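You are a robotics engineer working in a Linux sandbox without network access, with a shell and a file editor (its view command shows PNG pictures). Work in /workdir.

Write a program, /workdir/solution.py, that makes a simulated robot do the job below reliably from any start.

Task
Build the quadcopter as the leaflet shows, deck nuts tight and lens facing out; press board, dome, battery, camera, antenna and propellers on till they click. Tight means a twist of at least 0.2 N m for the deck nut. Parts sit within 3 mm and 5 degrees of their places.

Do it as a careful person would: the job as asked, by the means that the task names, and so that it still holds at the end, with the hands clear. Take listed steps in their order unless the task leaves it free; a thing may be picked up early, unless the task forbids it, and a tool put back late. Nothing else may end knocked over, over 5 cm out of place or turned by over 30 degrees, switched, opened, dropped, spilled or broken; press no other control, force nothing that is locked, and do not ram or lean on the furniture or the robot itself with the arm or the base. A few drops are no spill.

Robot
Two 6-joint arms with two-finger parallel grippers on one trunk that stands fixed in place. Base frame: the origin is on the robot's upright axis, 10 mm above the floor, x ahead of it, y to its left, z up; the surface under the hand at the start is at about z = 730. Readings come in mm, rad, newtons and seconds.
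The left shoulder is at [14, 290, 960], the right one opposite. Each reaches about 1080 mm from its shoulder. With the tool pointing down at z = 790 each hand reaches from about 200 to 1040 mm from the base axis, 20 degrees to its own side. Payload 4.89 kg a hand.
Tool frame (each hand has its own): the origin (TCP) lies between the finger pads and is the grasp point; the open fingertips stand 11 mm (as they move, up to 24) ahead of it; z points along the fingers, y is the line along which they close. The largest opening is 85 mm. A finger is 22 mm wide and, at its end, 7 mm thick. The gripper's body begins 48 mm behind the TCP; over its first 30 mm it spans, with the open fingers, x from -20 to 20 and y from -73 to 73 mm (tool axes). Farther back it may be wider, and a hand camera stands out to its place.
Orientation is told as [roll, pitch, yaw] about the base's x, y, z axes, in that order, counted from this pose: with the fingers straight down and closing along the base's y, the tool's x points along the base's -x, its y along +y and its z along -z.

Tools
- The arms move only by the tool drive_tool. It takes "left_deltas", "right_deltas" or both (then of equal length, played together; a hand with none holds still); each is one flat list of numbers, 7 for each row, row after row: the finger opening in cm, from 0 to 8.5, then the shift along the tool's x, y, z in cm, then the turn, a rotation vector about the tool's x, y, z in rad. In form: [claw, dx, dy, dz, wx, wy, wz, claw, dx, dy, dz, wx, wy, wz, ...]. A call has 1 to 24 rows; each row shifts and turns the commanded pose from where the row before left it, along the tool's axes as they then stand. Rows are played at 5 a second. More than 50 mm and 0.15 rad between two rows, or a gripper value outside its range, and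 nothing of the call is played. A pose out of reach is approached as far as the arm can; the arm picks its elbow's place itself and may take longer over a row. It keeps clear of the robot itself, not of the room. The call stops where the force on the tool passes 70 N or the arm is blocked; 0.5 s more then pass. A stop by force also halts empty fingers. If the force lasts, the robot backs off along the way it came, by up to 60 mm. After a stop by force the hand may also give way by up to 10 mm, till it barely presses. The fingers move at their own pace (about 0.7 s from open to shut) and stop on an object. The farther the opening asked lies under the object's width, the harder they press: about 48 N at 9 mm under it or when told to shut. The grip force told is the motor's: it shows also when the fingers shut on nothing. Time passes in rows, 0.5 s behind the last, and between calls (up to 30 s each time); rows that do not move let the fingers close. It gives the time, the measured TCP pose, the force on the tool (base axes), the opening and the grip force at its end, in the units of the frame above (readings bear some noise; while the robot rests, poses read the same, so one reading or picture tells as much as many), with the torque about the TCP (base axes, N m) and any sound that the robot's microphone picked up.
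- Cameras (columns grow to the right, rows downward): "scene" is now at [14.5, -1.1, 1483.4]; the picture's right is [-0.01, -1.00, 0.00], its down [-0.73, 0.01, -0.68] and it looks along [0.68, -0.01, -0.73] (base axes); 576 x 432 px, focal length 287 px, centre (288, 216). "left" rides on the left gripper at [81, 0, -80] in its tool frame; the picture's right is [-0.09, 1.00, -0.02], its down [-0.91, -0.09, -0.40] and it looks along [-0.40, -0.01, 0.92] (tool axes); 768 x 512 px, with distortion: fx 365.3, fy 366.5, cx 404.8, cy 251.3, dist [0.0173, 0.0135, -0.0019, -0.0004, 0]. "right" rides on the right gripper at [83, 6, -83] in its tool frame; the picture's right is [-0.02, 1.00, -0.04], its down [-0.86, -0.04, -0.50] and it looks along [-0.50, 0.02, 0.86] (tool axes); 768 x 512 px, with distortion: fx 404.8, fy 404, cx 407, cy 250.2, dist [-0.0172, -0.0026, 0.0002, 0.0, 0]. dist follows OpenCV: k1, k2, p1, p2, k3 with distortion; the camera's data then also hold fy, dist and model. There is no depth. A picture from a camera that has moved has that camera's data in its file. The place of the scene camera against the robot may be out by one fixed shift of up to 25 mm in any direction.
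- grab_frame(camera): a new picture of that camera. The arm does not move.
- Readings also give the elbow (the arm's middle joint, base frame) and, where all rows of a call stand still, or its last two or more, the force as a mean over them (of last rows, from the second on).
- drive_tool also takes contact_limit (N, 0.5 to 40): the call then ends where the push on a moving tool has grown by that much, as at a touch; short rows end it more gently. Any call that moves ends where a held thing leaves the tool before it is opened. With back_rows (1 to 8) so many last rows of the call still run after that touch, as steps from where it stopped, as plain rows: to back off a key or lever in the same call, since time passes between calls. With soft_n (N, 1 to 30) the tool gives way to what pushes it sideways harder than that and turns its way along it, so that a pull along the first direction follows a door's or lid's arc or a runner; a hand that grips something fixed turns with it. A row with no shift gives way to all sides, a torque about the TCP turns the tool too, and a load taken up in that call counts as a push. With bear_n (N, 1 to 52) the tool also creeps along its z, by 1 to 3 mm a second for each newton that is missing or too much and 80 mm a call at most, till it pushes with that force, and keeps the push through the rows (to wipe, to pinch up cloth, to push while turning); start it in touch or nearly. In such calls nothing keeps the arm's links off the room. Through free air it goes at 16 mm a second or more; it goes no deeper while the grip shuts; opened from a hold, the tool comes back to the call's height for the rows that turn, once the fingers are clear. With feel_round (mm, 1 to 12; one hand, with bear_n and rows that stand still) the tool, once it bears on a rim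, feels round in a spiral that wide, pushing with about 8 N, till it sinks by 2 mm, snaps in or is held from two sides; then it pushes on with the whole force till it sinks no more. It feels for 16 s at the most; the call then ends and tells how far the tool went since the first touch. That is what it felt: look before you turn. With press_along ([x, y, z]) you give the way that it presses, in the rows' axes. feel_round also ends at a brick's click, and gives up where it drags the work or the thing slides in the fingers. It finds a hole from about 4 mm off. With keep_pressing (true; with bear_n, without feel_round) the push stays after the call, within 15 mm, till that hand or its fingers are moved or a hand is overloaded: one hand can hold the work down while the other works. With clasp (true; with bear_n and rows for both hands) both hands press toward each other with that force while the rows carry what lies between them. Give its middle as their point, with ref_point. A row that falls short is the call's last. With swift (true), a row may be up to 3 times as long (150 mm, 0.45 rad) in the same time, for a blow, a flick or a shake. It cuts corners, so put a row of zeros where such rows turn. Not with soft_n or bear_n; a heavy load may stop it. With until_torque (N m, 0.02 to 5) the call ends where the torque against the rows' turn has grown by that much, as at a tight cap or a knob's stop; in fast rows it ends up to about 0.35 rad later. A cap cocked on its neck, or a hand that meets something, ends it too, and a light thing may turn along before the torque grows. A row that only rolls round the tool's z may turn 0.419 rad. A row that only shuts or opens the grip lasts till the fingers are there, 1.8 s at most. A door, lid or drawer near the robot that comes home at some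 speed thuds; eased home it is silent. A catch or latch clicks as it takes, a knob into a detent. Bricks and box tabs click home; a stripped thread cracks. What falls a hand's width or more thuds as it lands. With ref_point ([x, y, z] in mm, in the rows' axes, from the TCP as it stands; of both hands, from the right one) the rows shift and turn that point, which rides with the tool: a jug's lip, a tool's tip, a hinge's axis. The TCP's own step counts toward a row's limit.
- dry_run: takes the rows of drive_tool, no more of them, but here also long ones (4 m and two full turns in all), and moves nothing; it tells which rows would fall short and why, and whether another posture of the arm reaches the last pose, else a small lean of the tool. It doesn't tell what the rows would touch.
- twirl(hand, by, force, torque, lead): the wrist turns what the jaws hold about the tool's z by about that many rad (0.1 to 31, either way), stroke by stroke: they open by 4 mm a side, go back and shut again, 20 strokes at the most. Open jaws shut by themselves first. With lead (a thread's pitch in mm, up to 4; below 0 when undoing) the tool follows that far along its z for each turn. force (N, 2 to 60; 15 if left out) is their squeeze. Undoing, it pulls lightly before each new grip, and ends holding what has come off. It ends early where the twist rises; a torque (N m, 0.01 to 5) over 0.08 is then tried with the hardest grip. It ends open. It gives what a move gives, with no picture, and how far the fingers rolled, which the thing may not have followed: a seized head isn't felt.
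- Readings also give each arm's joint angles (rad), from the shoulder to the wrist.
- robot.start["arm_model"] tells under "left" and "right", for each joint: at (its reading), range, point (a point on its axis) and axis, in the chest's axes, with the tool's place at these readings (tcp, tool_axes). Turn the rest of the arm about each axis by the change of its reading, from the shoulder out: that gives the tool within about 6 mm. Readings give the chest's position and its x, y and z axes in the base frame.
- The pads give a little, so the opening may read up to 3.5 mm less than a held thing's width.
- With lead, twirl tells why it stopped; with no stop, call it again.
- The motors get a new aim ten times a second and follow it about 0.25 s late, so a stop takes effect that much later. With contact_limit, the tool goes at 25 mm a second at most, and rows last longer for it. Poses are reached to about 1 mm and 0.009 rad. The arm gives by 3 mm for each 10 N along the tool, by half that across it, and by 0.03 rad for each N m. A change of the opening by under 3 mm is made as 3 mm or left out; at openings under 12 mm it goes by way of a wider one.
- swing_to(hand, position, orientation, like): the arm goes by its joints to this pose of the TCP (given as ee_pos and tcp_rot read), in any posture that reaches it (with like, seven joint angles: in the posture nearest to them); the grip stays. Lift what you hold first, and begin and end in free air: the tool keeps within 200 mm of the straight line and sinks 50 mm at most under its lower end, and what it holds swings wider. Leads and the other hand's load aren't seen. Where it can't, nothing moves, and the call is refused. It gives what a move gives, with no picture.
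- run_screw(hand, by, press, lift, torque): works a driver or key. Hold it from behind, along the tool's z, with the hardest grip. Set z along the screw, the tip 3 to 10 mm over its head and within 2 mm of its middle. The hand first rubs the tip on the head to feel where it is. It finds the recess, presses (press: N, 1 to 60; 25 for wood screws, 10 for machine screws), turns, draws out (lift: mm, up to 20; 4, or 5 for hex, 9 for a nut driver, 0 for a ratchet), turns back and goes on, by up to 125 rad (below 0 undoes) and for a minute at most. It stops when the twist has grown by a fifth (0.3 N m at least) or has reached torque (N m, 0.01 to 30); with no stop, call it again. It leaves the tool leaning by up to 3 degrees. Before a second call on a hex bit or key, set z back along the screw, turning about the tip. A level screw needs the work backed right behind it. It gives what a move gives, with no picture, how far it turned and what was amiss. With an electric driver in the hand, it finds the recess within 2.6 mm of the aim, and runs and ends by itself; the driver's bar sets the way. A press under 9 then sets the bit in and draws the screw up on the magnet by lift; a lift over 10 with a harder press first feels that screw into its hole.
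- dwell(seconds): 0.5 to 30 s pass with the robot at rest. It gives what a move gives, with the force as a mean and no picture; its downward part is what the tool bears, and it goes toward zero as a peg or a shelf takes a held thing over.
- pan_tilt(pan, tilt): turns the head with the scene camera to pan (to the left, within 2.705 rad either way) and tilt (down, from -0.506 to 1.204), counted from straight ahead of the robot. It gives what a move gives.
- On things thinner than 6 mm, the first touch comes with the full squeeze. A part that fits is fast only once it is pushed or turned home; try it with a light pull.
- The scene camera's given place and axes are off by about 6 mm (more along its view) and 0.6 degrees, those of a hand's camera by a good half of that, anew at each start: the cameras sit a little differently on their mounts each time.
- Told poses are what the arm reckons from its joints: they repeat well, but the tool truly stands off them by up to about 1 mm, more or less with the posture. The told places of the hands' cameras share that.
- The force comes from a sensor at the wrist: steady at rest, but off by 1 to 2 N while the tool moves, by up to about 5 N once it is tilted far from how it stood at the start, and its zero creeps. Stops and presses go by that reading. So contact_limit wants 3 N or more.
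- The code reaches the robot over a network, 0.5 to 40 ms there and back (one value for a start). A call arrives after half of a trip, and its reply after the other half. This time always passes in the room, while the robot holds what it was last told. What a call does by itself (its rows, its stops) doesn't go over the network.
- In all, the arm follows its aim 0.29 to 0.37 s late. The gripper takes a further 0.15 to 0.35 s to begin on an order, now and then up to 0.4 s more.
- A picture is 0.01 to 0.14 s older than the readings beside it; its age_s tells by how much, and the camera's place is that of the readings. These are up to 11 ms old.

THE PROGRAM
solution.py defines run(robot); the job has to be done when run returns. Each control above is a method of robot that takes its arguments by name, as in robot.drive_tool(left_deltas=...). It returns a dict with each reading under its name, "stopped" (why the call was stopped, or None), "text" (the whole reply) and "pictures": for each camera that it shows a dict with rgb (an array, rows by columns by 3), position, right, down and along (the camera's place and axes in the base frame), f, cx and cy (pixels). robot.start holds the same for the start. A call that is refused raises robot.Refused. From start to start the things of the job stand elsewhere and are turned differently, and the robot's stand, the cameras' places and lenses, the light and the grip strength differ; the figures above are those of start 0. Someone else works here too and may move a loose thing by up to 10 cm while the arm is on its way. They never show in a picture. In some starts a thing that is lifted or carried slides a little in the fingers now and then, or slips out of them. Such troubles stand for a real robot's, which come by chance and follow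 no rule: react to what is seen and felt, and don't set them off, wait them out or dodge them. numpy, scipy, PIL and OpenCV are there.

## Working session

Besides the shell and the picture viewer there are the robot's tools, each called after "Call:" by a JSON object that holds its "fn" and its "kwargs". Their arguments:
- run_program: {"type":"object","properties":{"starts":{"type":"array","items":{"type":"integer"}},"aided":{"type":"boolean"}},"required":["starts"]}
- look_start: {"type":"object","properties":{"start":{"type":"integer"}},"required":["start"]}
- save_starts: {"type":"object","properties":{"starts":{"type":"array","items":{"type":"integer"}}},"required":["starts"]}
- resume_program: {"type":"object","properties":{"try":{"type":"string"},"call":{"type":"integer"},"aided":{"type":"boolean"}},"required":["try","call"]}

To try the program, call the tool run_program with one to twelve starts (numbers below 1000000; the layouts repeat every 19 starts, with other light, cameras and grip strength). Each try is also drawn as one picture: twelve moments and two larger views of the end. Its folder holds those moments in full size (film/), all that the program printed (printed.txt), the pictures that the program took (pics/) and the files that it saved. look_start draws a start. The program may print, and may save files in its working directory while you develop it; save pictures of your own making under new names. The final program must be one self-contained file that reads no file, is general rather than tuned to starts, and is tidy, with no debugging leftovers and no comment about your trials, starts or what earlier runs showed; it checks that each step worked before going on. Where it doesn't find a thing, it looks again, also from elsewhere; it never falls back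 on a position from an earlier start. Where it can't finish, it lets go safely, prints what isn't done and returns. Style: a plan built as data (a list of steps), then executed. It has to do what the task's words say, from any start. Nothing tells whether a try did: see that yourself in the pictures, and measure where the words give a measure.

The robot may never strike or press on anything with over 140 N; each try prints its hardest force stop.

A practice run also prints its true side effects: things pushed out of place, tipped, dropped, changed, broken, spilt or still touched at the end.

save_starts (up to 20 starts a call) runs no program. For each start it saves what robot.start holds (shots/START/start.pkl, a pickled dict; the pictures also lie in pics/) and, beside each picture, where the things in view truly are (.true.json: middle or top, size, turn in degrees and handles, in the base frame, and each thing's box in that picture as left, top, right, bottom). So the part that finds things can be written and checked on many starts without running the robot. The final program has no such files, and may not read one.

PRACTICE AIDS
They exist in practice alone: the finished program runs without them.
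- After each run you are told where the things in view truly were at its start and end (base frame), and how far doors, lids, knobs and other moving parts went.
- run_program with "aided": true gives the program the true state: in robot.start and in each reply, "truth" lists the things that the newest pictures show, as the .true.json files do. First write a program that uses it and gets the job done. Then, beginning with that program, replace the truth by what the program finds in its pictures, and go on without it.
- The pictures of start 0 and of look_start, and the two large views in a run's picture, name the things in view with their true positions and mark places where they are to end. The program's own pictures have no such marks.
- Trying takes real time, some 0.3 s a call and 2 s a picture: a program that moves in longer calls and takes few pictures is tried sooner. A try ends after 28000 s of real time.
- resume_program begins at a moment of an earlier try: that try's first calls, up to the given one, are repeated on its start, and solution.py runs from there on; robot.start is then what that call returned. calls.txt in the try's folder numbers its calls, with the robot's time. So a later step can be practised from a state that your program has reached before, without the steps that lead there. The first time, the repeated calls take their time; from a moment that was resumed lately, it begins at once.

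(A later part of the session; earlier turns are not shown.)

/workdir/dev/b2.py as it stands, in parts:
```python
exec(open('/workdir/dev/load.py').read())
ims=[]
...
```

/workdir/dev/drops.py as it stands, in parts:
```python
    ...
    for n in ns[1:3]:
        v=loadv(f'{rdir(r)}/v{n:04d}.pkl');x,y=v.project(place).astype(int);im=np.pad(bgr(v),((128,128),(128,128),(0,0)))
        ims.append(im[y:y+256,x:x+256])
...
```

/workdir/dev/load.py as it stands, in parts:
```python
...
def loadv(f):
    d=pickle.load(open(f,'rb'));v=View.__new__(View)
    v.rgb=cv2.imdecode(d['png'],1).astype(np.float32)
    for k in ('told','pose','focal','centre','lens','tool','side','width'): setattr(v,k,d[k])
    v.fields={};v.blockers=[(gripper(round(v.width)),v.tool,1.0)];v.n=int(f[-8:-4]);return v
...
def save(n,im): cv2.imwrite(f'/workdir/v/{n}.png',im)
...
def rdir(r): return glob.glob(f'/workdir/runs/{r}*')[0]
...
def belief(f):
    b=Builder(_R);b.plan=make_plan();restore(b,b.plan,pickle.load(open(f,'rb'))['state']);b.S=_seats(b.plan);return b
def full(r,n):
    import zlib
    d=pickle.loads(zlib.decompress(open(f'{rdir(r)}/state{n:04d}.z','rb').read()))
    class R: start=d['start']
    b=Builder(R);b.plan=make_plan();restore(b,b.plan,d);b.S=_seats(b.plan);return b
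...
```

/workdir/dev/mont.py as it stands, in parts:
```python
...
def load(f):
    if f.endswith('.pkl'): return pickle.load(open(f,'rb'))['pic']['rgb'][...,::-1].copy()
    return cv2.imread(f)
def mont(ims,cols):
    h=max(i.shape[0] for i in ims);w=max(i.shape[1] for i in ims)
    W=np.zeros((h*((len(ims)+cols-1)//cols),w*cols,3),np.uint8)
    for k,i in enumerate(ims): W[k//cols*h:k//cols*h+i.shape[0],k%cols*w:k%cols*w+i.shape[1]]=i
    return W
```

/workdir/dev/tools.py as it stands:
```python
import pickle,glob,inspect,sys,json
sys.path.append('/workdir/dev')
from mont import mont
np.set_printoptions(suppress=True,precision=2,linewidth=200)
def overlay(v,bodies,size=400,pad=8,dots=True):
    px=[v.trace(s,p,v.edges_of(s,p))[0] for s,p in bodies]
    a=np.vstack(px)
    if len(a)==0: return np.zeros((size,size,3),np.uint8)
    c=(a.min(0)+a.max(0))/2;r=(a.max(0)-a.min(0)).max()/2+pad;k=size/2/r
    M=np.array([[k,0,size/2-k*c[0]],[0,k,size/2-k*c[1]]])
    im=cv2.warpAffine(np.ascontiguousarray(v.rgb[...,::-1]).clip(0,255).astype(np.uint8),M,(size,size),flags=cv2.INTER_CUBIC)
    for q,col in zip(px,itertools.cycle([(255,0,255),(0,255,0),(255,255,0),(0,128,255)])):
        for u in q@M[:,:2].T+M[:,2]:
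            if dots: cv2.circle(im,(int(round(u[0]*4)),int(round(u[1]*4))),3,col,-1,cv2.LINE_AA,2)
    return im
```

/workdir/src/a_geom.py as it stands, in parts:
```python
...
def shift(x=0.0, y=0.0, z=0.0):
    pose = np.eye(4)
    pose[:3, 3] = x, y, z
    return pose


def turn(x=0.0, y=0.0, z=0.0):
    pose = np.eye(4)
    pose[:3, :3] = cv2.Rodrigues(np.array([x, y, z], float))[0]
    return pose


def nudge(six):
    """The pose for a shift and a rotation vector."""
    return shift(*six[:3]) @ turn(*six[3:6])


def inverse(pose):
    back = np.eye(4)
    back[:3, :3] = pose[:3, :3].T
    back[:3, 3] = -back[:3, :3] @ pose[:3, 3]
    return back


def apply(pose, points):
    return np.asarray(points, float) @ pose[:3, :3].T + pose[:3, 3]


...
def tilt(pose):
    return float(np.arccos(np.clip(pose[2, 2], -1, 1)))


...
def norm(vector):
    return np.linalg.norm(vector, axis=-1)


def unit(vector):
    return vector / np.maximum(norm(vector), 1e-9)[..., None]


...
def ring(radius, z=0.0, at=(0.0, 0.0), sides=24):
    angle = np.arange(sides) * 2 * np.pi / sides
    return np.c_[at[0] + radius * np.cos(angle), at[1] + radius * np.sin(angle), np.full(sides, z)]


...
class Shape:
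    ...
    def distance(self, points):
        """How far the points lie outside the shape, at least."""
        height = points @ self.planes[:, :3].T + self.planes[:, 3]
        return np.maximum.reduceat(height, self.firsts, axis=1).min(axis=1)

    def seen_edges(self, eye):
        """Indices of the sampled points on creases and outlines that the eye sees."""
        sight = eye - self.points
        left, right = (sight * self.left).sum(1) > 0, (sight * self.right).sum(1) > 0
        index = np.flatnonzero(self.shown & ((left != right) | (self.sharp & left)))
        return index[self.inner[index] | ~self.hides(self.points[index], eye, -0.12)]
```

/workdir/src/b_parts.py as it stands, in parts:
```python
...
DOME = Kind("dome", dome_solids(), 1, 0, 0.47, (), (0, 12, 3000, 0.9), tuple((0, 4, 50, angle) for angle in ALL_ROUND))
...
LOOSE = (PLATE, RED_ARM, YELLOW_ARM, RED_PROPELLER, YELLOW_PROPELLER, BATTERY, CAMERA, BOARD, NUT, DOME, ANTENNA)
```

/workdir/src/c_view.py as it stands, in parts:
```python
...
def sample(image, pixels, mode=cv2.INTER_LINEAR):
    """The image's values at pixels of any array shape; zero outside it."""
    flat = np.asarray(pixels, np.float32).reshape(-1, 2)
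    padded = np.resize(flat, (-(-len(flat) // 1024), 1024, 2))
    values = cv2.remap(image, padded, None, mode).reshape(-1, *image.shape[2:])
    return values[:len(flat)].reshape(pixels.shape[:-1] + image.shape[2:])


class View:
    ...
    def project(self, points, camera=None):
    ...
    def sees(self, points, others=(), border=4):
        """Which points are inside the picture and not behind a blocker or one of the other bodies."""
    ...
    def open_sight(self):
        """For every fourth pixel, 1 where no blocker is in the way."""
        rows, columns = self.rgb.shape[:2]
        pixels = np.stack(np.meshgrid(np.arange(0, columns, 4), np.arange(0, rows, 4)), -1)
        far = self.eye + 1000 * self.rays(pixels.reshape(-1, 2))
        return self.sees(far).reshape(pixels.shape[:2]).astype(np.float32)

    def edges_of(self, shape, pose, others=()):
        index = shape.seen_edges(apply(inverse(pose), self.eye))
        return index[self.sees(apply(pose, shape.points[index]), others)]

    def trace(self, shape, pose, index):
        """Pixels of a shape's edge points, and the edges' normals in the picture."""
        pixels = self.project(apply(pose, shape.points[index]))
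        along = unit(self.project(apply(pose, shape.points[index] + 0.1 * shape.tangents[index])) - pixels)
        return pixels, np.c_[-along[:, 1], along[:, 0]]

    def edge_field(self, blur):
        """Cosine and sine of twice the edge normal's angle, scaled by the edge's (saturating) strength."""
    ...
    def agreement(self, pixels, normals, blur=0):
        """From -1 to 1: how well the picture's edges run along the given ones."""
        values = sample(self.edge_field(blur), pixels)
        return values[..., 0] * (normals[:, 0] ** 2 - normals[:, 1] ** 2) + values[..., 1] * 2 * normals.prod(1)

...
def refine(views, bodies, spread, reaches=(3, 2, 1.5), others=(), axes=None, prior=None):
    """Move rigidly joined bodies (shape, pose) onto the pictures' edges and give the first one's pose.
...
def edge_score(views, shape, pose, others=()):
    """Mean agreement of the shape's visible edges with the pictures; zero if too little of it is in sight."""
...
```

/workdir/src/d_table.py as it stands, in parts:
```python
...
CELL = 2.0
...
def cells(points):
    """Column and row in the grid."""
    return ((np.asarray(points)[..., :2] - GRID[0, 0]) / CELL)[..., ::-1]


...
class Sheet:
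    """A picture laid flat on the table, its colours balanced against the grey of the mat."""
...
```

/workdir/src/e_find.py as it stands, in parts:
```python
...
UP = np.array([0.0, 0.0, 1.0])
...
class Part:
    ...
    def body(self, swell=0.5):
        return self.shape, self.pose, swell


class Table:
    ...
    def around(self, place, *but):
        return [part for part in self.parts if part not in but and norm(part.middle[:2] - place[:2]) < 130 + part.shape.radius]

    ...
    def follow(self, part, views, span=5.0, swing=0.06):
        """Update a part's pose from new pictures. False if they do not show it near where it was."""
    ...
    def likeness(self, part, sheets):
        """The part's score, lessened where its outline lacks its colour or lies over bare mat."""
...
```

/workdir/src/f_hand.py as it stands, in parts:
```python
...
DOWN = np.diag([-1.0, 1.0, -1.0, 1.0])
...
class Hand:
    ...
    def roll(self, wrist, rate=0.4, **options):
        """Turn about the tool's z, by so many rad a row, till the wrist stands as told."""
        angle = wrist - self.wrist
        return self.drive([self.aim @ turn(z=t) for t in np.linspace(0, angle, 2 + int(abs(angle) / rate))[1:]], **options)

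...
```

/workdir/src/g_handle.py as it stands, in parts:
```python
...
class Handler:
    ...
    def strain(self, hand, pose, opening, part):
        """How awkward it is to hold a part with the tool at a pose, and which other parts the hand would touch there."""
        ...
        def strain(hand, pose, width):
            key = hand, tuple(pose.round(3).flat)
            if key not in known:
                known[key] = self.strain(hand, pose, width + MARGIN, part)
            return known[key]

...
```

View /workdir/v/m1.png

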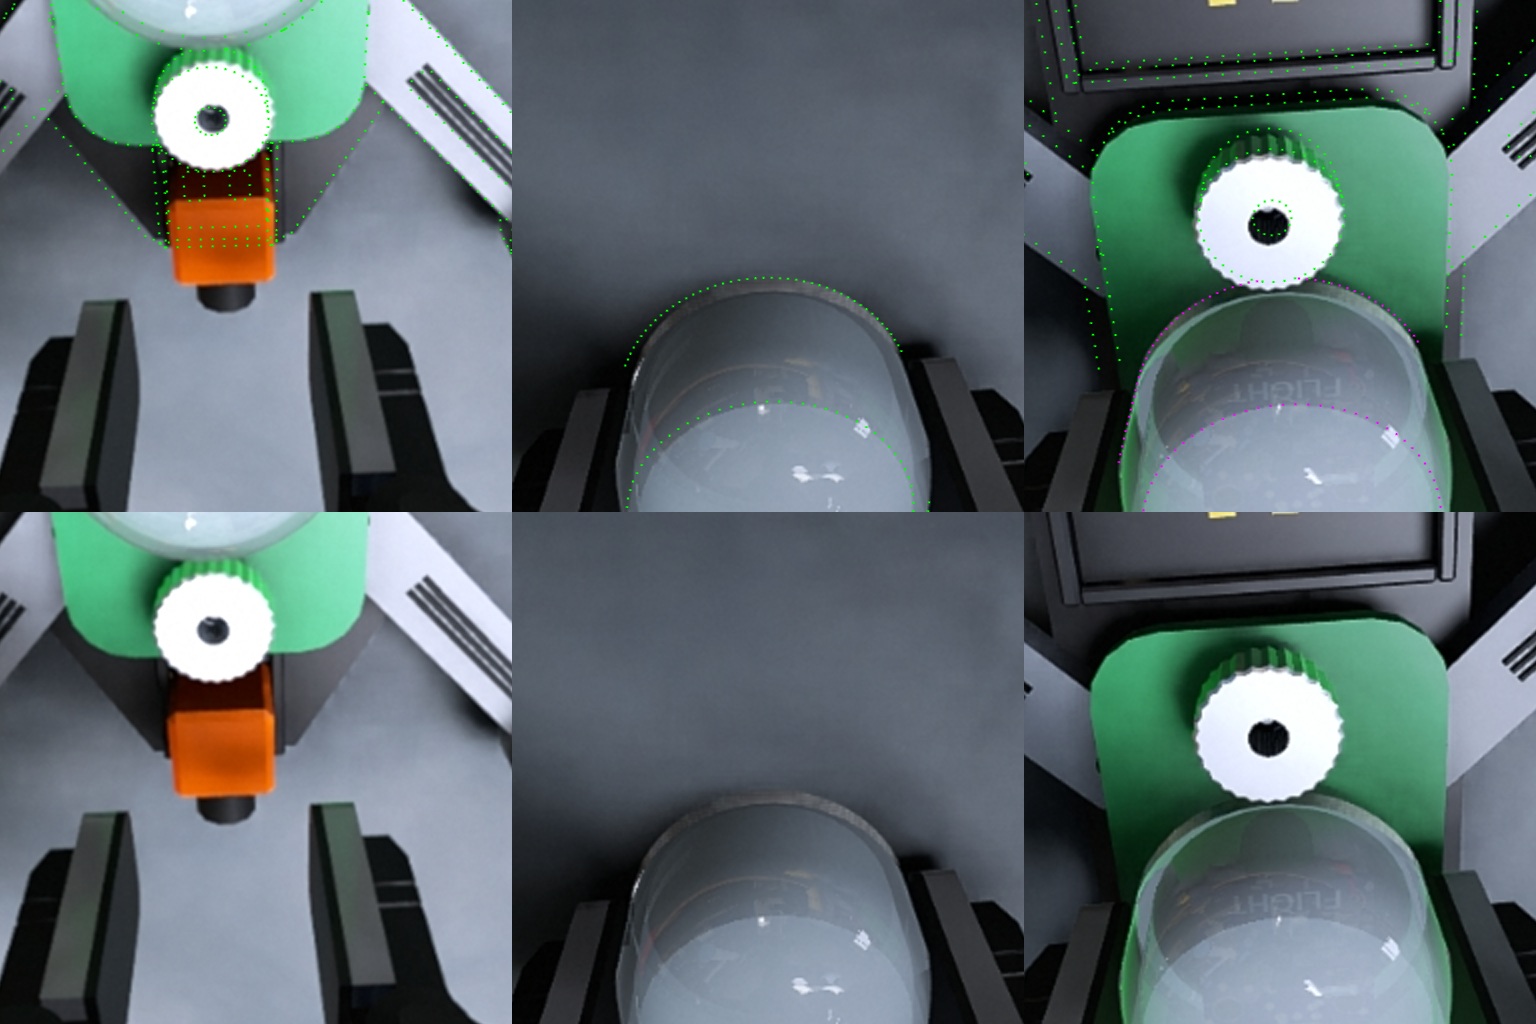

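```bash
cd /workdir && cp -r src bak_src_2 && cat > dev/d1.py <<'E'
exec(open('/workdir/dev/load.py').read())
for r,ns in (('020',(442,444,447,450,458,464,469)),('024',(484,486,489))):
  fs=sorted(glob.glob(rdir(r)+'/v*.pkl'))
  for n in ns:
    f=f'{rdir(r)}/v{n:04d}.pkl';v=loadv(f);b=belief(fs[fs.index(f)+1]) if n not in (469,) else belief(f)
    P=[p.pose for p in b.table.parts if p.kind is DOME]+[v.tool@h.held.pose for h in b.hands if h.held]
    out=[]
    for rad in np.arange(21,25.6,.3):
        pts=apply(P[0],b.table.scale*ring(rad,0,sides=80));px=v.project(pts);t=unit(np.roll(px,-1,0)-np.roll(px,1,0));s=v.sees(pts)
        near=(pts-pts.mean(0))@unit((v.eye-pts.mean(0))*[1,1,0])>5
        a=v.agreement(px,np.c_[-t[:,1],t[:,0]]);out.append((a[s&near].mean(),a[s&~near].mean()))
    print(n,*np.array(out).T,sep='\n')
print(np.arange(21,25.6,.3))
E
python dev/d1.py; python - <<'E'
import pickle
for name,place,ns,truth in pickle.load(open('/workdir/runs/024_start0/drops.pkl','rb')):
    print(name,place.round(),ns,[(t['name'],t['centre'],t.get('tilt')) for t in truth if name.split()[-1] in t['name'] and abs(t['centre'][0]-place[0])+abs(t['centre'][1]-place[1])<120])
print(truth[0])
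E
```

```text
442
[0.08 0.12 0.18 0.19 0.14 0.09 0.08 0.15 0.26 0.32 0.27 0.17 0.25 0.42 0.42 0.26]
[0.02 0.02 0.02 0.03 0.05 0.05 0.06 0.08 0.08 0.09 0.08 0.08 0.09 0.09 0.1  0.1 ]
444
[0.04 0.09 0.2  0.25 0.18 0.08 0.09 0.17 0.24 0.22 0.17 0.1  0.18 0.41 0.39 0.17]
[ 0.   -0.    0.02  0.06  0.08  0.07  0.05  0.04  0.05  0.05  0.03  0.04  0.05  0.06  0.05  0.04]
447
[0.11 0.11 0.11 0.11 0.22 0.35 0.32 0.17 0.2  0.27 0.21 0.18 0.25 0.26 0.17 0.08]
[ 0.02  0.04  0.08  0.08  0.04  0.   -0.01 -0.01 -0.01 -0.01 -0.01 -0.03 -0.01 -0.02 -0.02 -0.01]
450
[0.18 0.2  0.35 0.55 0.52 0.29 0.16 0.2  0.23 0.25 0.23 0.21 0.28 0.42 0.37 0.18]
[ 0.03  0.07  0.16  0.18  0.12  0.06  0.04  0.04  0.04  0.06  0.08  0.06  0.1   0.1   0.04 -0.01]
458
[0.09 0.24 0.41 0.53 0.48 0.39 0.31 0.31 0.26 0.19 0.23 0.32 0.41 0.43 0.33 0.16]
[ 0.09  0.08  0.07  0.08  0.07  0.06  0.05  0.08  0.07  0.05  0.04  0.03 -0.01 -0.02 -0.03 -0.02]
464
[0.07 0.16 0.3  0.52 0.53 0.38 0.34 0.33 0.27 0.2  0.21 0.29 0.43 0.47 0.36 0.19]
[ 0.1   0.09  0.1   0.09  0.06  0.06  0.07  0.08  0.07  0.04  0.05  0.03 -0.01 -0.04 -0.04 -0.03]
469
[0.06 0.15 0.3  0.52 0.52 0.38 0.33 0.33 0.29 0.22 0.21 0.28 0.41 0.46 0.36 0.19]
[ 0.08  0.1   0.12  0.09  0.05  0.06  0.07  0.09  0.08  0.06  0.06  0.04 -0.01 -0.03 -0.02 -0.02]
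484
[0.09 0.13 0.17 0.19 0.17 0.1  0.06 0.09 0.2  0.3  0.28 0.18 0.22 0.38 0.43 0.29]
[0.02 0.02 0.04 0.06 0.06 0.06 0.07 0.08 0.08 0.08 0.09 0.11 0.1  0.1  0.11 0.11]
486
[0.03 0.05 0.11 0.2  0.22 0.14 0.09 0.11 0.19 0.21 0.2  0.15 0.19 0.35 0.36 0.22]
[-0.01  0.    0.03  0.06  0.08  0.09  0.07  0.05  0.04  0.06  0.05  0.05  0.05  0.05  0.04  0.05]
yellow propeller [730. -38. 776.] [217, 219, 221, 223, 225] [('yellow propeller', [708.0, -11.0, 738.0], 0)]
red propeller [589.  20. 776.] [241, 243, 245, 247, 249] [('red propeller', [631.0, 22.0, 738.0], 161)]
yellow propeller [ 530. -120.  776.] [264, 266, 268, 270, 272] [('yellow propeller', [522.0, -97.0, 738.0], 90)]
red propeller [ 672. -179.  776.] [288, 290, 292, 294, 296] [('red propeller', [636.0, -202.0, 738.0], 0)]
antenna [544. -44. 761.] [328, 330, 332, 334, 336] [('stub antenna', [526.0, -36.0, 747.0], 0)]
camera [ 696. -106.  755.] [352, 354, 356, 358, 360] [('flight camera', [694.0, -106.0, 756.0], 0)]
battery [568. -53. 754.] [376, 378, 380, 382, 384] [('flight battery', [568.0, -52.0, 759.0], 0)]
deck nut [665. -94. 764.] [401, 403, 405, 407, 409] [('deck nut', [653.0, -111.0, 766.0], 90)]
board [630. -79. 766.] [449, 451, 453, 455, 457] [('flight board', [634.0, -70.0, 766.0], 0)]
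deck nut [595. -65. 764.] [473, 475, 477, 479, 481] [('deck nut', [596.0, -43.0, 766.0], 90), ('deck nut', [653.0, -111.0, 766.0], 90)]
{'name': 'quadcopter frame', 'centre': [619.0, -75.0, 746.0], 'size': [68.0, 182.0, 32.0], 'yaw': 68.0, 'tilt': 0, 'foot_top_z': [730.0, 762.0]}Traceback (most recent call last):
  File "/workdir/dev/d1.py", line 5, in <module>
    f=f'{rdir(r)}/v{n:04d}.pkl';v=loadv(f);b=belief(fs[fs.index(f)+1]) if n not in (469,) else belief(f)
                                                    ~~^^^^^^^^^^^^^^^
IndexError: list index out of range
```

```bash
cd /workdir && cat > src/e_hunt.py <<'E'


# ----------------------------------------------------------------------------
# Hunting for a part that may lie any way up, on or under other things
# ----------------------------------------------------------------------------

DIRECTIONS = 8
FLIPS = Rotation.create_group("O")


def distance_maps(size, pixels, angles):
    """For each direction, every pixel's distance to the nearest given one whose edge normal points about that way."""
    maps = np.ones((DIRECTIONS, *size), np.uint8)
    for k in range(DIRECTIONS):
        columns, rows = pixels[np.cos(2 * (angles - k * np.pi / DIRECTIONS)) > 0.72].round().astype(int).T
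        maps[k, rows, columns] = 0
    return np.array([cv2.distanceTransform(layer, cv2.DIST_L2, 3) for layer in maps])


def direction_of(angles):
    return np.round(angles * DIRECTIONS / np.pi).astype(int) % DIRECTIONS


@cache
def aspects(shape):
    """Directions all round a shape; for each, some edge points that are seen from there, and their relative number."""
    height = np.linspace(-1, 1, 240)
    angle = 2.4 * np.arange(240)
    directions = np.c_[np.sqrt(1 - height ** 2)[:, None] * np.c_[np.cos(angle), np.sin(angle)], height]
    seen = [shape.seen_edges(shape.middle + 220 * direction) for direction in directions]
    counts = np.sqrt([len(index) for index in seen])
    return directions, np.array([index[np.arange(36) * len(index) // 36] for index in seen]), counts / counts.mean()


class Hunt:
    """Close pictures of one place, and their edges that the known parts do not account for."""

    def __init__(self, table, views, place):
        self.table, self.views = table, views
        self.sheets = [Sheet(view, table.z) for view in views]
        self.others = [part.body() for part in table.around(place)]
        self.maps = [self.unexplained(view) for view in views]
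        steps = np.arange(-132, 133, 4.0)
        self.space = np.stack(np.meshgrid(place[0] + steps, place[1] + steps, table.z + np.arange(4, 84, 4)), -1).reshape(-1, 3)
        self.random = np.random.default_rng(0)

    def unexplained(self, view):
        cosine, sine = np.moveaxis(view.edge_field(0), 2, 0)
        rows, columns = np.nonzero((np.hypot(cosine, sine) > 0.55) & (cv2.resize(view.open_sight(), cosine.shape[::-1]) > 0.99))
        angles = np.arctan2(sine, cosine)[rows, columns] / 2
        new = np.ones(len(rows), bool)
        for shape, pose, _ in self.others:
            pixels, normals = view.trace(shape, pose, view.edges_of(shape, pose))
            new &= distance_maps(cosine.shape, pixels, np.arctan2(normals[:, 1], normals[:, 0]))[direction_of(angles), rows, columns] > 3.5
        return distance_maps(cosine.shape, np.c_[columns, rows][new], angles[new])

    def votes(self, kind):
        """For each point of the space, how likely the kind's patch lies there."""
        blur, edges, colour = 0.3 * kind.patch[2] ** 0.5, [], []
        for sheet, maps in zip(self.sheets, self.maps):
            eye = sheet.view.eye
            behind = eye + (self.space - eye) * (eye[2] - sheet.z) / (eye[2] - self.space[:, 2:])
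            tinted = sheet.tinted(*kind.tint) if kind.tint else sheet.seen & ~sheet.bare & (sheet.saturation < 0.25)
            colour.append(sample(cv2.GaussianBlur(np.float32(tinted), (0, 0), blur / CELL), cells(behind)))
            edges.append(sample(cv2.GaussianBlur(np.float32(maps.min(0) < 2), (0, 0), 2 * blur), sheet.view.project(self.space)))
        votes = (np.sqrt(edges).mean(0) * np.sqrt(colour).mean(0) ** 2).astype(float) ** 4 + 1e-30
        return votes / votes.sum()

    def merits(self, shape, turns, middles, slack):
        """How well the shape's edges lie on unexplained ones, for many poses at once."""
        directions, templates, weights = aspects(shape)
        backs, total = turns.as_matrix().transpose(0, 2, 1), 0
        for view, maps in zip(self.views, self.maps):
            aspect = (turns.apply(view.eye - middles, inverse=True) @ directions.T).argmax(1)
            points = (shape.points - shape.middle)[templates[aspect]] @ backs + middles[:, None]
            pixels = view.project(points)
            along = view.project(points + 0.1 * shape.tangents[templates[aspect]] @ backs) - pixels
            columns, rows = np.moveaxis(np.clip(pixels.round(), 0, np.array(maps.shape[:0:-1]) - 1).astype(int), 2, 0)
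            misses = maps[direction_of(np.arctan2(along[..., 0], -along[..., 1])), rows, columns]
            total = total + weights[aspect] * np.maximum(0, 1 - misses / slack).mean(1)
        hull = (shape.corners - shape.middle)[::1 + len(shape.corners) // 60]
        return total / len(self.views) - 0.02 * np.maximum(0, self.table.z - middles[:, 2] - (backs[:, :, 2] @ hull.T).min(1))

    def breed(self, kind):
        """Likely poses: of many random ones the best are varied, less and less, and thinned out."""
        shape, random = self.table.shapes[kind], self.random
        headings = Rotation.from_rotvec(UP * random.uniform(-np.pi, np.pi, (8000, 1)))
        turns = Rotation.from_rotvec(random.normal(0, 0.2, (8000, 3))) * headings * FLIPS[random.integers(24, size=8000)]
        patch = self.table.scale * np.array([kind.patch[0], 0, kind.patch[1]])
        middles = random.choice(self.space, 8000, p=self.votes(kind)) + turns.apply(shape.middle - patch)
        merits = self.merits(shape, turns, middles, 14)
        for count, step in zip((300, 200, 120, 80, 50, 30, 20, 12, 12), (4, 3.5, 3, 2.5, 2, 1.5, 1, 0.7, 0.5)):
            parents = np.repeat(np.argsort(-merits)[:count], 2400 // count)
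            changes = random.normal(0, step, (2400, 6)) * (np.diff(parents, prepend=-1) == 0)[:, None] * random.uniform(0.3, 1.2, (2400, 1))
            flipped = changes.any(1) & (random.random(2400) < 0.2)
            flips = Rotation.from_rotvec(FLIPS.as_rotvec()[random.integers(24, size=2400)] * flipped[:, None])
            turns, middles = Rotation.from_rotvec(changes[:, 3:] / shape.radius * 1.5) * turns[parents] * flips, middles[parents] + changes[:, :3]
            merits = self.merits(shape, turns, middles, 2 + 2.5 * step)
            chosen = merits.reshape(count, -1).argmax(1) + np.arange(count) * (2400 // count)
            turns, middles, merits = turns[chosen], middles[chosen], merits[chosen]
        return [nudge(np.r_[middle, spin]) @ shift(*-shape.middle) for middle, spin in zip(middles, turns.as_rotvec())]

    def judge(self, kind, pose):
        """The part at a pose, fitted to the pictures; its score is lessened where it sinks into other things."""
        shape = self.table.shapes[kind]
        pose = refine(self.views, [(shape, pose)], (3, 3, 3, 0.15, 0.15, 0.15), others=self.others)
        points = apply(pose, shape.points)
        depth = -min([points[:, 2].min() - self.table.z] + [body.distance(apply(inverse(place), points)).min() for body, place, _ in self.others])
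        part = Part(kind, shape, pose, False, edge_score(self.views, shape, pose, self.others) / kind.crisp - 0.15 * max(0.0, depth - 1.5))
        return replace(part, score=self.table.likeness(part, self.sheets))

    def find(self, kind):
        return max((self.judge(kind, pose) for pose in self.breed(kind)), key=lambda part: part.score)
E
cat > dev/h1.py <<'E'
exec(open('/workdir/dev/load.py').read())
r=sys.argv[1];ims=[];K={k.name:k for k in LOOSE};extra=[]
for i,(name,place,ns,truth) in enumerate(pickle.load(open(rdir(r)+'/drops.pkl','rb'))):
    if len(sys.argv)>2 and str(i) not in sys.argv[2:]: continue
    V=[loadv(f'{rdir(r)}/v{n:04d}.pkl') for n in ns];b=belief(f'{rdir(r)}/v{ns[0]:04d}.pkl')
    b.table.parts+=extra
    t0=time.time();b.table.follow(b.frame,V);t1=time.time();h=Hunt(b.table,V,place);t2=time.time()
    poses=h.breed(K[name]);t3=time.time();C=sorted([h.judge(K[name],p) for p in poses],key=lambda p:-p.score);p=C[0]
    t=min([t for t in truth if all(w in t['name'] for w in name.split())],key=lambda t:norm(t['centre']-p.middle))
    print(i,name,np.diff([t0,t1,t2,t3,time.time()]),'err',p.middle-t['centre'],'tilt',t['tilt'],[(round(c.score,2),round(np.degrees(tilt(c.pose))),round(norm(c.middle-t['centre']))) for c in C])
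    extra.append(p);ims+=[overlay(V[2],[(p.shape,p.pose)],300,25)]
save('m1',mont(ims,5))
E
python dev/h1.py 024
```

```text
follow frame 0.909 [-0.12 -0.21  0.    0.    0.    0.11] True
0 yellow propeller [1.51 1.42 1.6  1.66] err [ 1.05 -0.09  1.24] tilt 0 [(1.04, 1, 2), (1.04, 1, 2), (1.04, 1, 2), (1.04, 1, 2), (1.04, 1, 2), (1.04, 1, 2), (1.04, 1, 2), (1.04, 1, 2), (1.04, 1, 2), (1.04, 1, 2), (1.04, 1, 2), (0.58, 179, 4)]
follow frame 1.04 [ 0.24 -0.14  0.    0.    0.    0.12] True
1 red propeller [1.65 1.55 1.57 1.82] err [ 0.64 -0.6   0.93] tilt 161 [(1.07, 160, 1), (1.07, 160, 1), (1.07, 160, 1), (1.07, 160, 1), (1.07, 160, 1), (1.07, 160, 1), (1.07, 160, 1), (1.07, 160, 1), (1.07, 160, 1), (1.05, 20, 7), (1.05, 20, 7), (1.04, 20, 7)]
follow frame 1.051 [ 0.23  0.22  0.   -0.    0.    0.22] True
2 yellow propeller [1.74 1.76 1.55 1.98] err [ 1.01 -0.14  0.93] tilt 90 [(1.0, 88, 1), (1.0, 88, 1), (1.0, 88, 1), (1.0, 88, 1), (1.0, 88, 1), (1.0, 88, 1), (1.0, 88, 1), (1.0, 88, 1), (1.0, 88, 1), (1.0, 88, 1), (1.0, 88, 1), (1.0, 88, 1)]
follow frame 0.977 [-0.18  0.3   0.   -0.    0.    0.15] True
3 red propeller [1.7  1.92 1.56 2.13] err [0.04 0.   1.06] tilt 0 [(1.16, 0, 1), (1.15, 0, 1), (1.15, 0, 1), (1.15, 0, 1), (1.15, 0, 1), (1.15, 0, 1), (1.15, 0, 1), (1.15, 0, 1), (1.15, 0, 1), (1.15, 0, 1), (1.15, 0, 1), (1.15, 0, 1)]
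follow frame 0.997 [0.26 0.12 0.   0.   0.   0.09] True
4 antenna [1.81 1.91 1.48 1.54] err [  8.18 -60.93  -8.52] tilt 0 [(0.08, 102, 62), (0.04, 5, 64), (0.0, 23, 60), (-0.02, 6, 62), (-0.04, 22, 60), (-0.08, 7, 65), (-0.08, 25, 60), (-0.1, 14, 66), (-0.11, 101, 62), (-0.13, 11, 66), (-0.14, 26, 60), (-0.36, 7, 66)]
follow frame 0.845 [-0.15  0.17  0.   -0.    0.    0.43] True
5 camera [1.73 2.02 1.54 2.12] err [ 0.77 -0.14  0.94] tilt 0 [(1.14, 1, 1), (1.14, 0, 1), (1.14, 1, 1), (1.14, 1, 1), (1.06, 179, 1), (1.06, 179, 1), (1.06, 179, 1), (1.06, 179, 1), (0.9, 90, 2), (0.89, 96, 2), (0.86, 84, 2), (0.86, 95, 2)]
follow frame 0.887 [0.19 0.02 0.   0.   0.   0.15] True
6 battery [1.95 2.4  1.62 3.25] err [0.68 0.03 1.14] tilt 0 [(1.1, 0, 1), (1.1, 0, 1), (1.1, 0, 1), (1.1, 0, 1), (1.1, 0, 1), (1.1, 0, 1), (1.1, 0, 1), (1.1, 0, 1), (1.1, 0, 1), (1.1, 0, 1), (1.05, 2, 1), (0.73, 91, 1)]
follow frame 0.825 [-0.03  0.07  0.   -0.    0.    0.11] True
7 deck nut [1.8  2.39 1.46 1.31] err [ 0.08 -0.19  0.69] tilt 90 [(0.71, 90, 1), (0.62, 92, 5), (0.62, 93, 6), (0.62, 91, 5), (0.62, 91, 5), (0.62, 92, 5), (0.61, 91, 5), (0.61, 92, 5), (0.61, 91, 5), (0.61, 92, 5), (0.61, 92, 5), (0.59, 91, 5)]
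follow frame 0.874 [-0.29  0.26 -0.   -0.    0.    0.16] True
8 board [2.16 3.   1.51 2.07] err [0.32 0.57 0.01] tilt 0 [(1.22, 0, 1), (1.2, 1, 1), (1.03, 3, 1), (0.87, 7, 1), (0.38, 167, 1), (0.25, 168, 4), (0.24, 168, 4), (0.21, 167, 2), (0.19, 159, 2), (0.18, 162, 3), (0.17, 162, 1), (0.14, 156, 2)]
follow frame 0.921 [-0.13  0.23  0.   -0.    0.    0.14] True
9 deck nut [2.25 3.14 1.5  1.34] err [0.95 4.53 0.  ] tilt 90 [(0.57, 88, 5), (0.43, 79, 3), (0.3, 97, 49), (0.27, 52, 2), (0.24, 96, 49), (0.22, 53, 2), (0.2, 99, 49), (0.17, 101, 50), (0.17, 104, 50), (-0.14, 100, 50), (-0.17, 108, 89), (-0.18, 104, 52)]
```

View /workdir/v/m1.png

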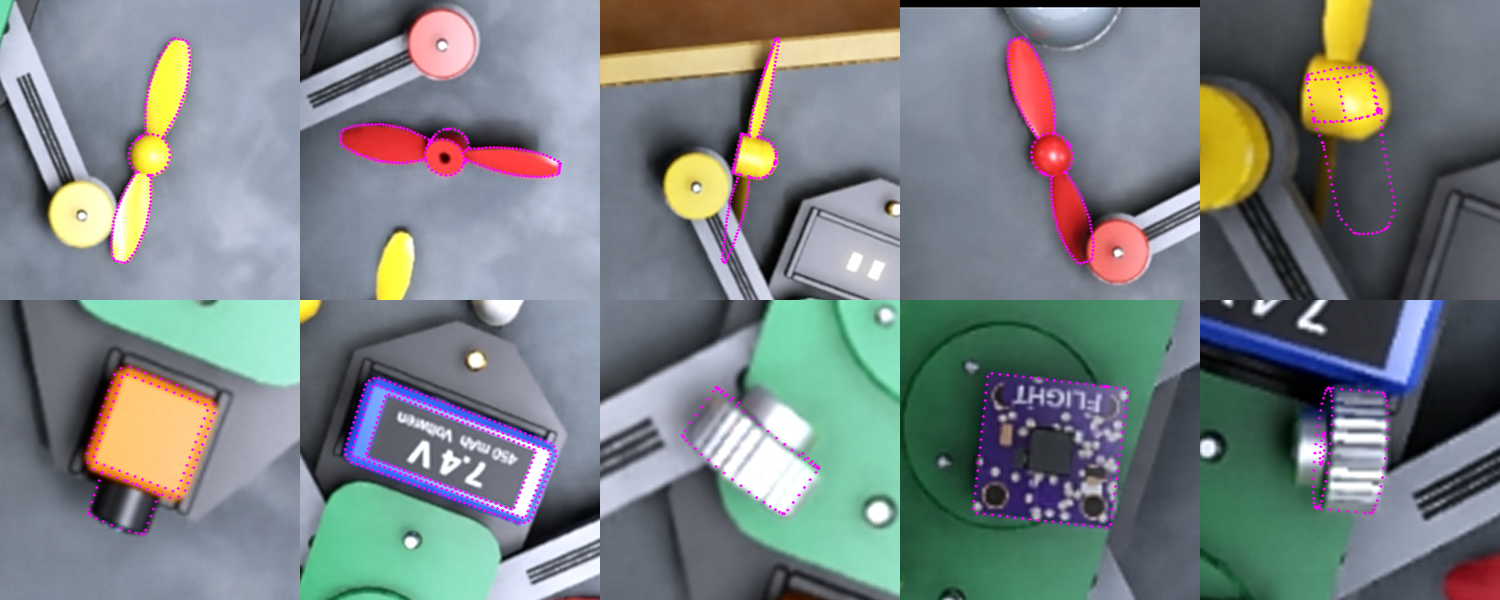

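```bash
cd /workdir && grep -h STROKE runs/0{18,19,20}*/log.txt | grep -v "\[0\.\]" | cut -c1-150; grep -h -B2 -A1 "left the tool" runs/01[345]*/log.txt | cut -c1-260; cat > dev/l1.py <<'E'
exec(open('/workdir/dev/load.py').read())
b=full('016_start0',203);b.table.parts=[];h=b.hands[0];b.table.clutter[:]=99;b.table.boxes[:]=99
for place in ((480,-300),(600,-300),(600,0),(750,-200),(500,100)):
  for lean in (50,60,70,78):
    t0=time.time()
    s=' '.join(''.join('.#'[int(b.strain(h,shift(*place,b.table.z+32)@turn(z=k*np.pi/4)@turn(y=np.radians(lean))@turn(z=roll)@DOWN,25,None)[0]<1)] for k in range(8)) for roll in (0,np.pi,np.pi/2,-np.pi/2))
    print(place,lean,s,round((time.time()-t0)/32*1000),'ms')
E
python dev/l1.py
```

```text
[219] STROKE 0 2.04 -0.2 4.59 [0.11 0.16 0.04] None
[227] STROKE 1 5.6 -0.7 3.89 [0.01 0.06 0.03] None
[235] STROKE 2 5.6 -0.5 3.39 [0.05 0.1 0.05] None
[243] STROKE 3 5.59 -0.7 2.69 [0.06 0.09 0.04] None
[251] STROKE 4 5.6 -1.0 1.69 [0.04 0.11 0.02] None
[259] STROKE 5 5.59 -0.6 1.09 [0.01 0.06 0.06] None
[267] STROKE 6 5.59 -0.8 0.29 [-0.07 0.31 0.01] None
[275] STROKE 7 5.59 -0.8 -0.51 [0.04 0.32 0.04] None
[283] STROKE 8 0.68 0.0 -0.51 [ 0.1 0.03 -0.09] stopped in row 3 (right hand): the torque grew by the amount asked; the commanded pose is now the meas
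[322] STROKE 0 -0.73 -0.1 4.93 [0. 0.08 0.05] None
[330] STROKE 1 0.0 0.0 4.93 [0.07 0.06 0.03] None
[338] STROKE 2 0.0 0.0 4.93 [0.03 0.11 0.04] None
[346] STROKE 3 0.0 0.0 4.93 [ 0.02 0.06 -0.01] None
[354] STROKE 4 0.0 0.0 4.93 [-0.04 0.03 0.02] None
[362] STROKE 5 0.0 0.0 4.93 [0.05 0.01 0.02] None
[370] STROKE 6 0.0 0.0 4.93 [0.04 0.07 0.01] None
[378] STROKE 7 0.0 0.0 4.93 [ 0.05 -0.05 0.02] None
[386] STROKE 8 0.0 0.0 4.93 [-0.05 0. 0.02] None
[394] STROKE 9 0.0 0.0 4.93 [0.05 0.07 0.03] None
[402] STROKE 10 0.0 0.0 4.93 [ 0.07 -0.03 0.06] None
[410] STROKE 11 0.0 0.0 4.93 [0.11 0.05 0.05] None
[219] STROKE 0 2.05 -0.2 4.67 [ 0.07 -0.05 0.04] None
[227] STROKE 1 5.6 -1.0 3.67 [0.02 0.03 0.04] None
[235] STROKE 2 5.59 -0.7 2.97 [0.08 0.04 0.04] None
[243] STROKE 3 5.6 -0.8 2.17 [-0.01 0.05 0.02] None
[251] STROKE 4 5.6 -0.7 1.47 [0.02 0.07 0.02] None
[259] STROKE 5 5.6 -0.6 0.87 [0.03 0.1 0.02] None
[267] STROKE 6 5.59 -0.6 0.27 [-0.01 0.12 0.03] None
[275] STROKE 7 5.6 -1.0 -0.73 [0.03 0.03 0.08] None
[283] STROKE 8 0.86 0.0 -0.73 [-0.05 -0.07 -0.11] stopped in row 4 (right hand): the torque grew by the amount asked; the commanded pose is now the me
[294] STROKE 787.3 2.08 [0. 0.07 0.07 0.14 0.15 0.18 0.23 0.27 0.27 0.32 0.34]
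[383] STROKE 787.4 -0.93 [0. 0.09 0.43]
[71] . r 148.4 [ 460. -373.9 847.7] F [ 0.2 0.2 -0.5] Tz 0.0 w 15.7 61.0
[72] regard 1.14 [-0.02 -0.03 0. 0. 0. -0. ]
[73] . r 151.6 [ 459.5 -373.8 784.4] F [ 0.1 0.3 -0.1] Tz 0.01 w 0.0 47.3 the held thing left the tool; the commanded pose is now the measured one
[73] SETBACK set out the frame something is in the way of the red arm
--
[157] . r 312.4 [ 638.2 -188.5 786. ] F [-3.3 1.3 6.4] Tz 0.08 w 13.3 61.0 {'the right tool went since the first touch': [2.3, 2.3, -1.5]}
[157] FEEL [-1.13 3.53 6.29 -0.35 0.7 0.39] 312.4
[158] . r 313.3 [ 639.5 -189.2 790.7] F [-0.1 -0.1 -0.4] Tz 0.0 w 0.0 47.3 the held thing left the tool; the commanded pose is now the measured one
[158] SETBACK lay a red arm on the frame the red arm has slipped out of the fingers
--
[242] . r 416.2 [ 663. -352.6 781.7] F [ 0.4 0.1 -1.3] Tz 0.0 w 55.1 60.0
[242] MARK held
[243] . r 418.8 [ 589.6 -128.4 836.4] F [ 0.3 -0.1 -0.6] Tz 0.02 w 0.0 20.6 the held thing left the tool; the commanded pose is now the measured one
[243] SETBACK lay a deck plate on the frame the right hand did not get where it was sent (stopped in row 9 (right hand): the held thing left the tool; the commanded pose is now the measured one)
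[243] END
(480, -300) 50 ####.### ........ ####.### ####.### 5 ms
(480, -300) 60 ###...## ........ ###...## ###...## 5 ms
(480, -300) 70 ###...## ........ ........ ........ 5 ms
(480, -300) 78 ###...## ........ ........ ........ 4 ms
(600, -300) 50 ####.### ........ ####.### ####.### 5 ms
(600, -300) 60 ###...## ........ ###...## ###...## 5 ms
(600, -300) 70 ###...## ........ ........ ........ 5 ms
(600, -300) 78 ###...#. ........ ........ ........ 5 ms
(600, 0) 50 ####..## ........ ###...## ####..## 5 ms
(600, 0) 60 #.##..## ........ #.#...## #.##..## 7 ms
(600, 0) 70 ..#....# ........ ........ ........ 7 ms
(600, 0) 78 .......# ........ ........ ........ 7 ms
(750, -200) 50 ..##..## ........ ..##..## ..##..## 6 ms
(750, -200) 60 ..#...## ........ ..#...## ..#...## 7 ms
(750, -200) 70 ..#....# ........ ........ ........ 7 ms
(750, -200) 78 ..#..... ........ ........ ........ 8 ms
(500, 100) 50 #####.## ........ #####.## #####.## 6 ms
(500, 100) 60 #.##...# ........ #.##...# #.##...# 7 ms
(500, 100) 70 #......# ........ ........ ........ 6 ms
(500, 100) 78 .......# ........ ........ ........ 8 ms
```

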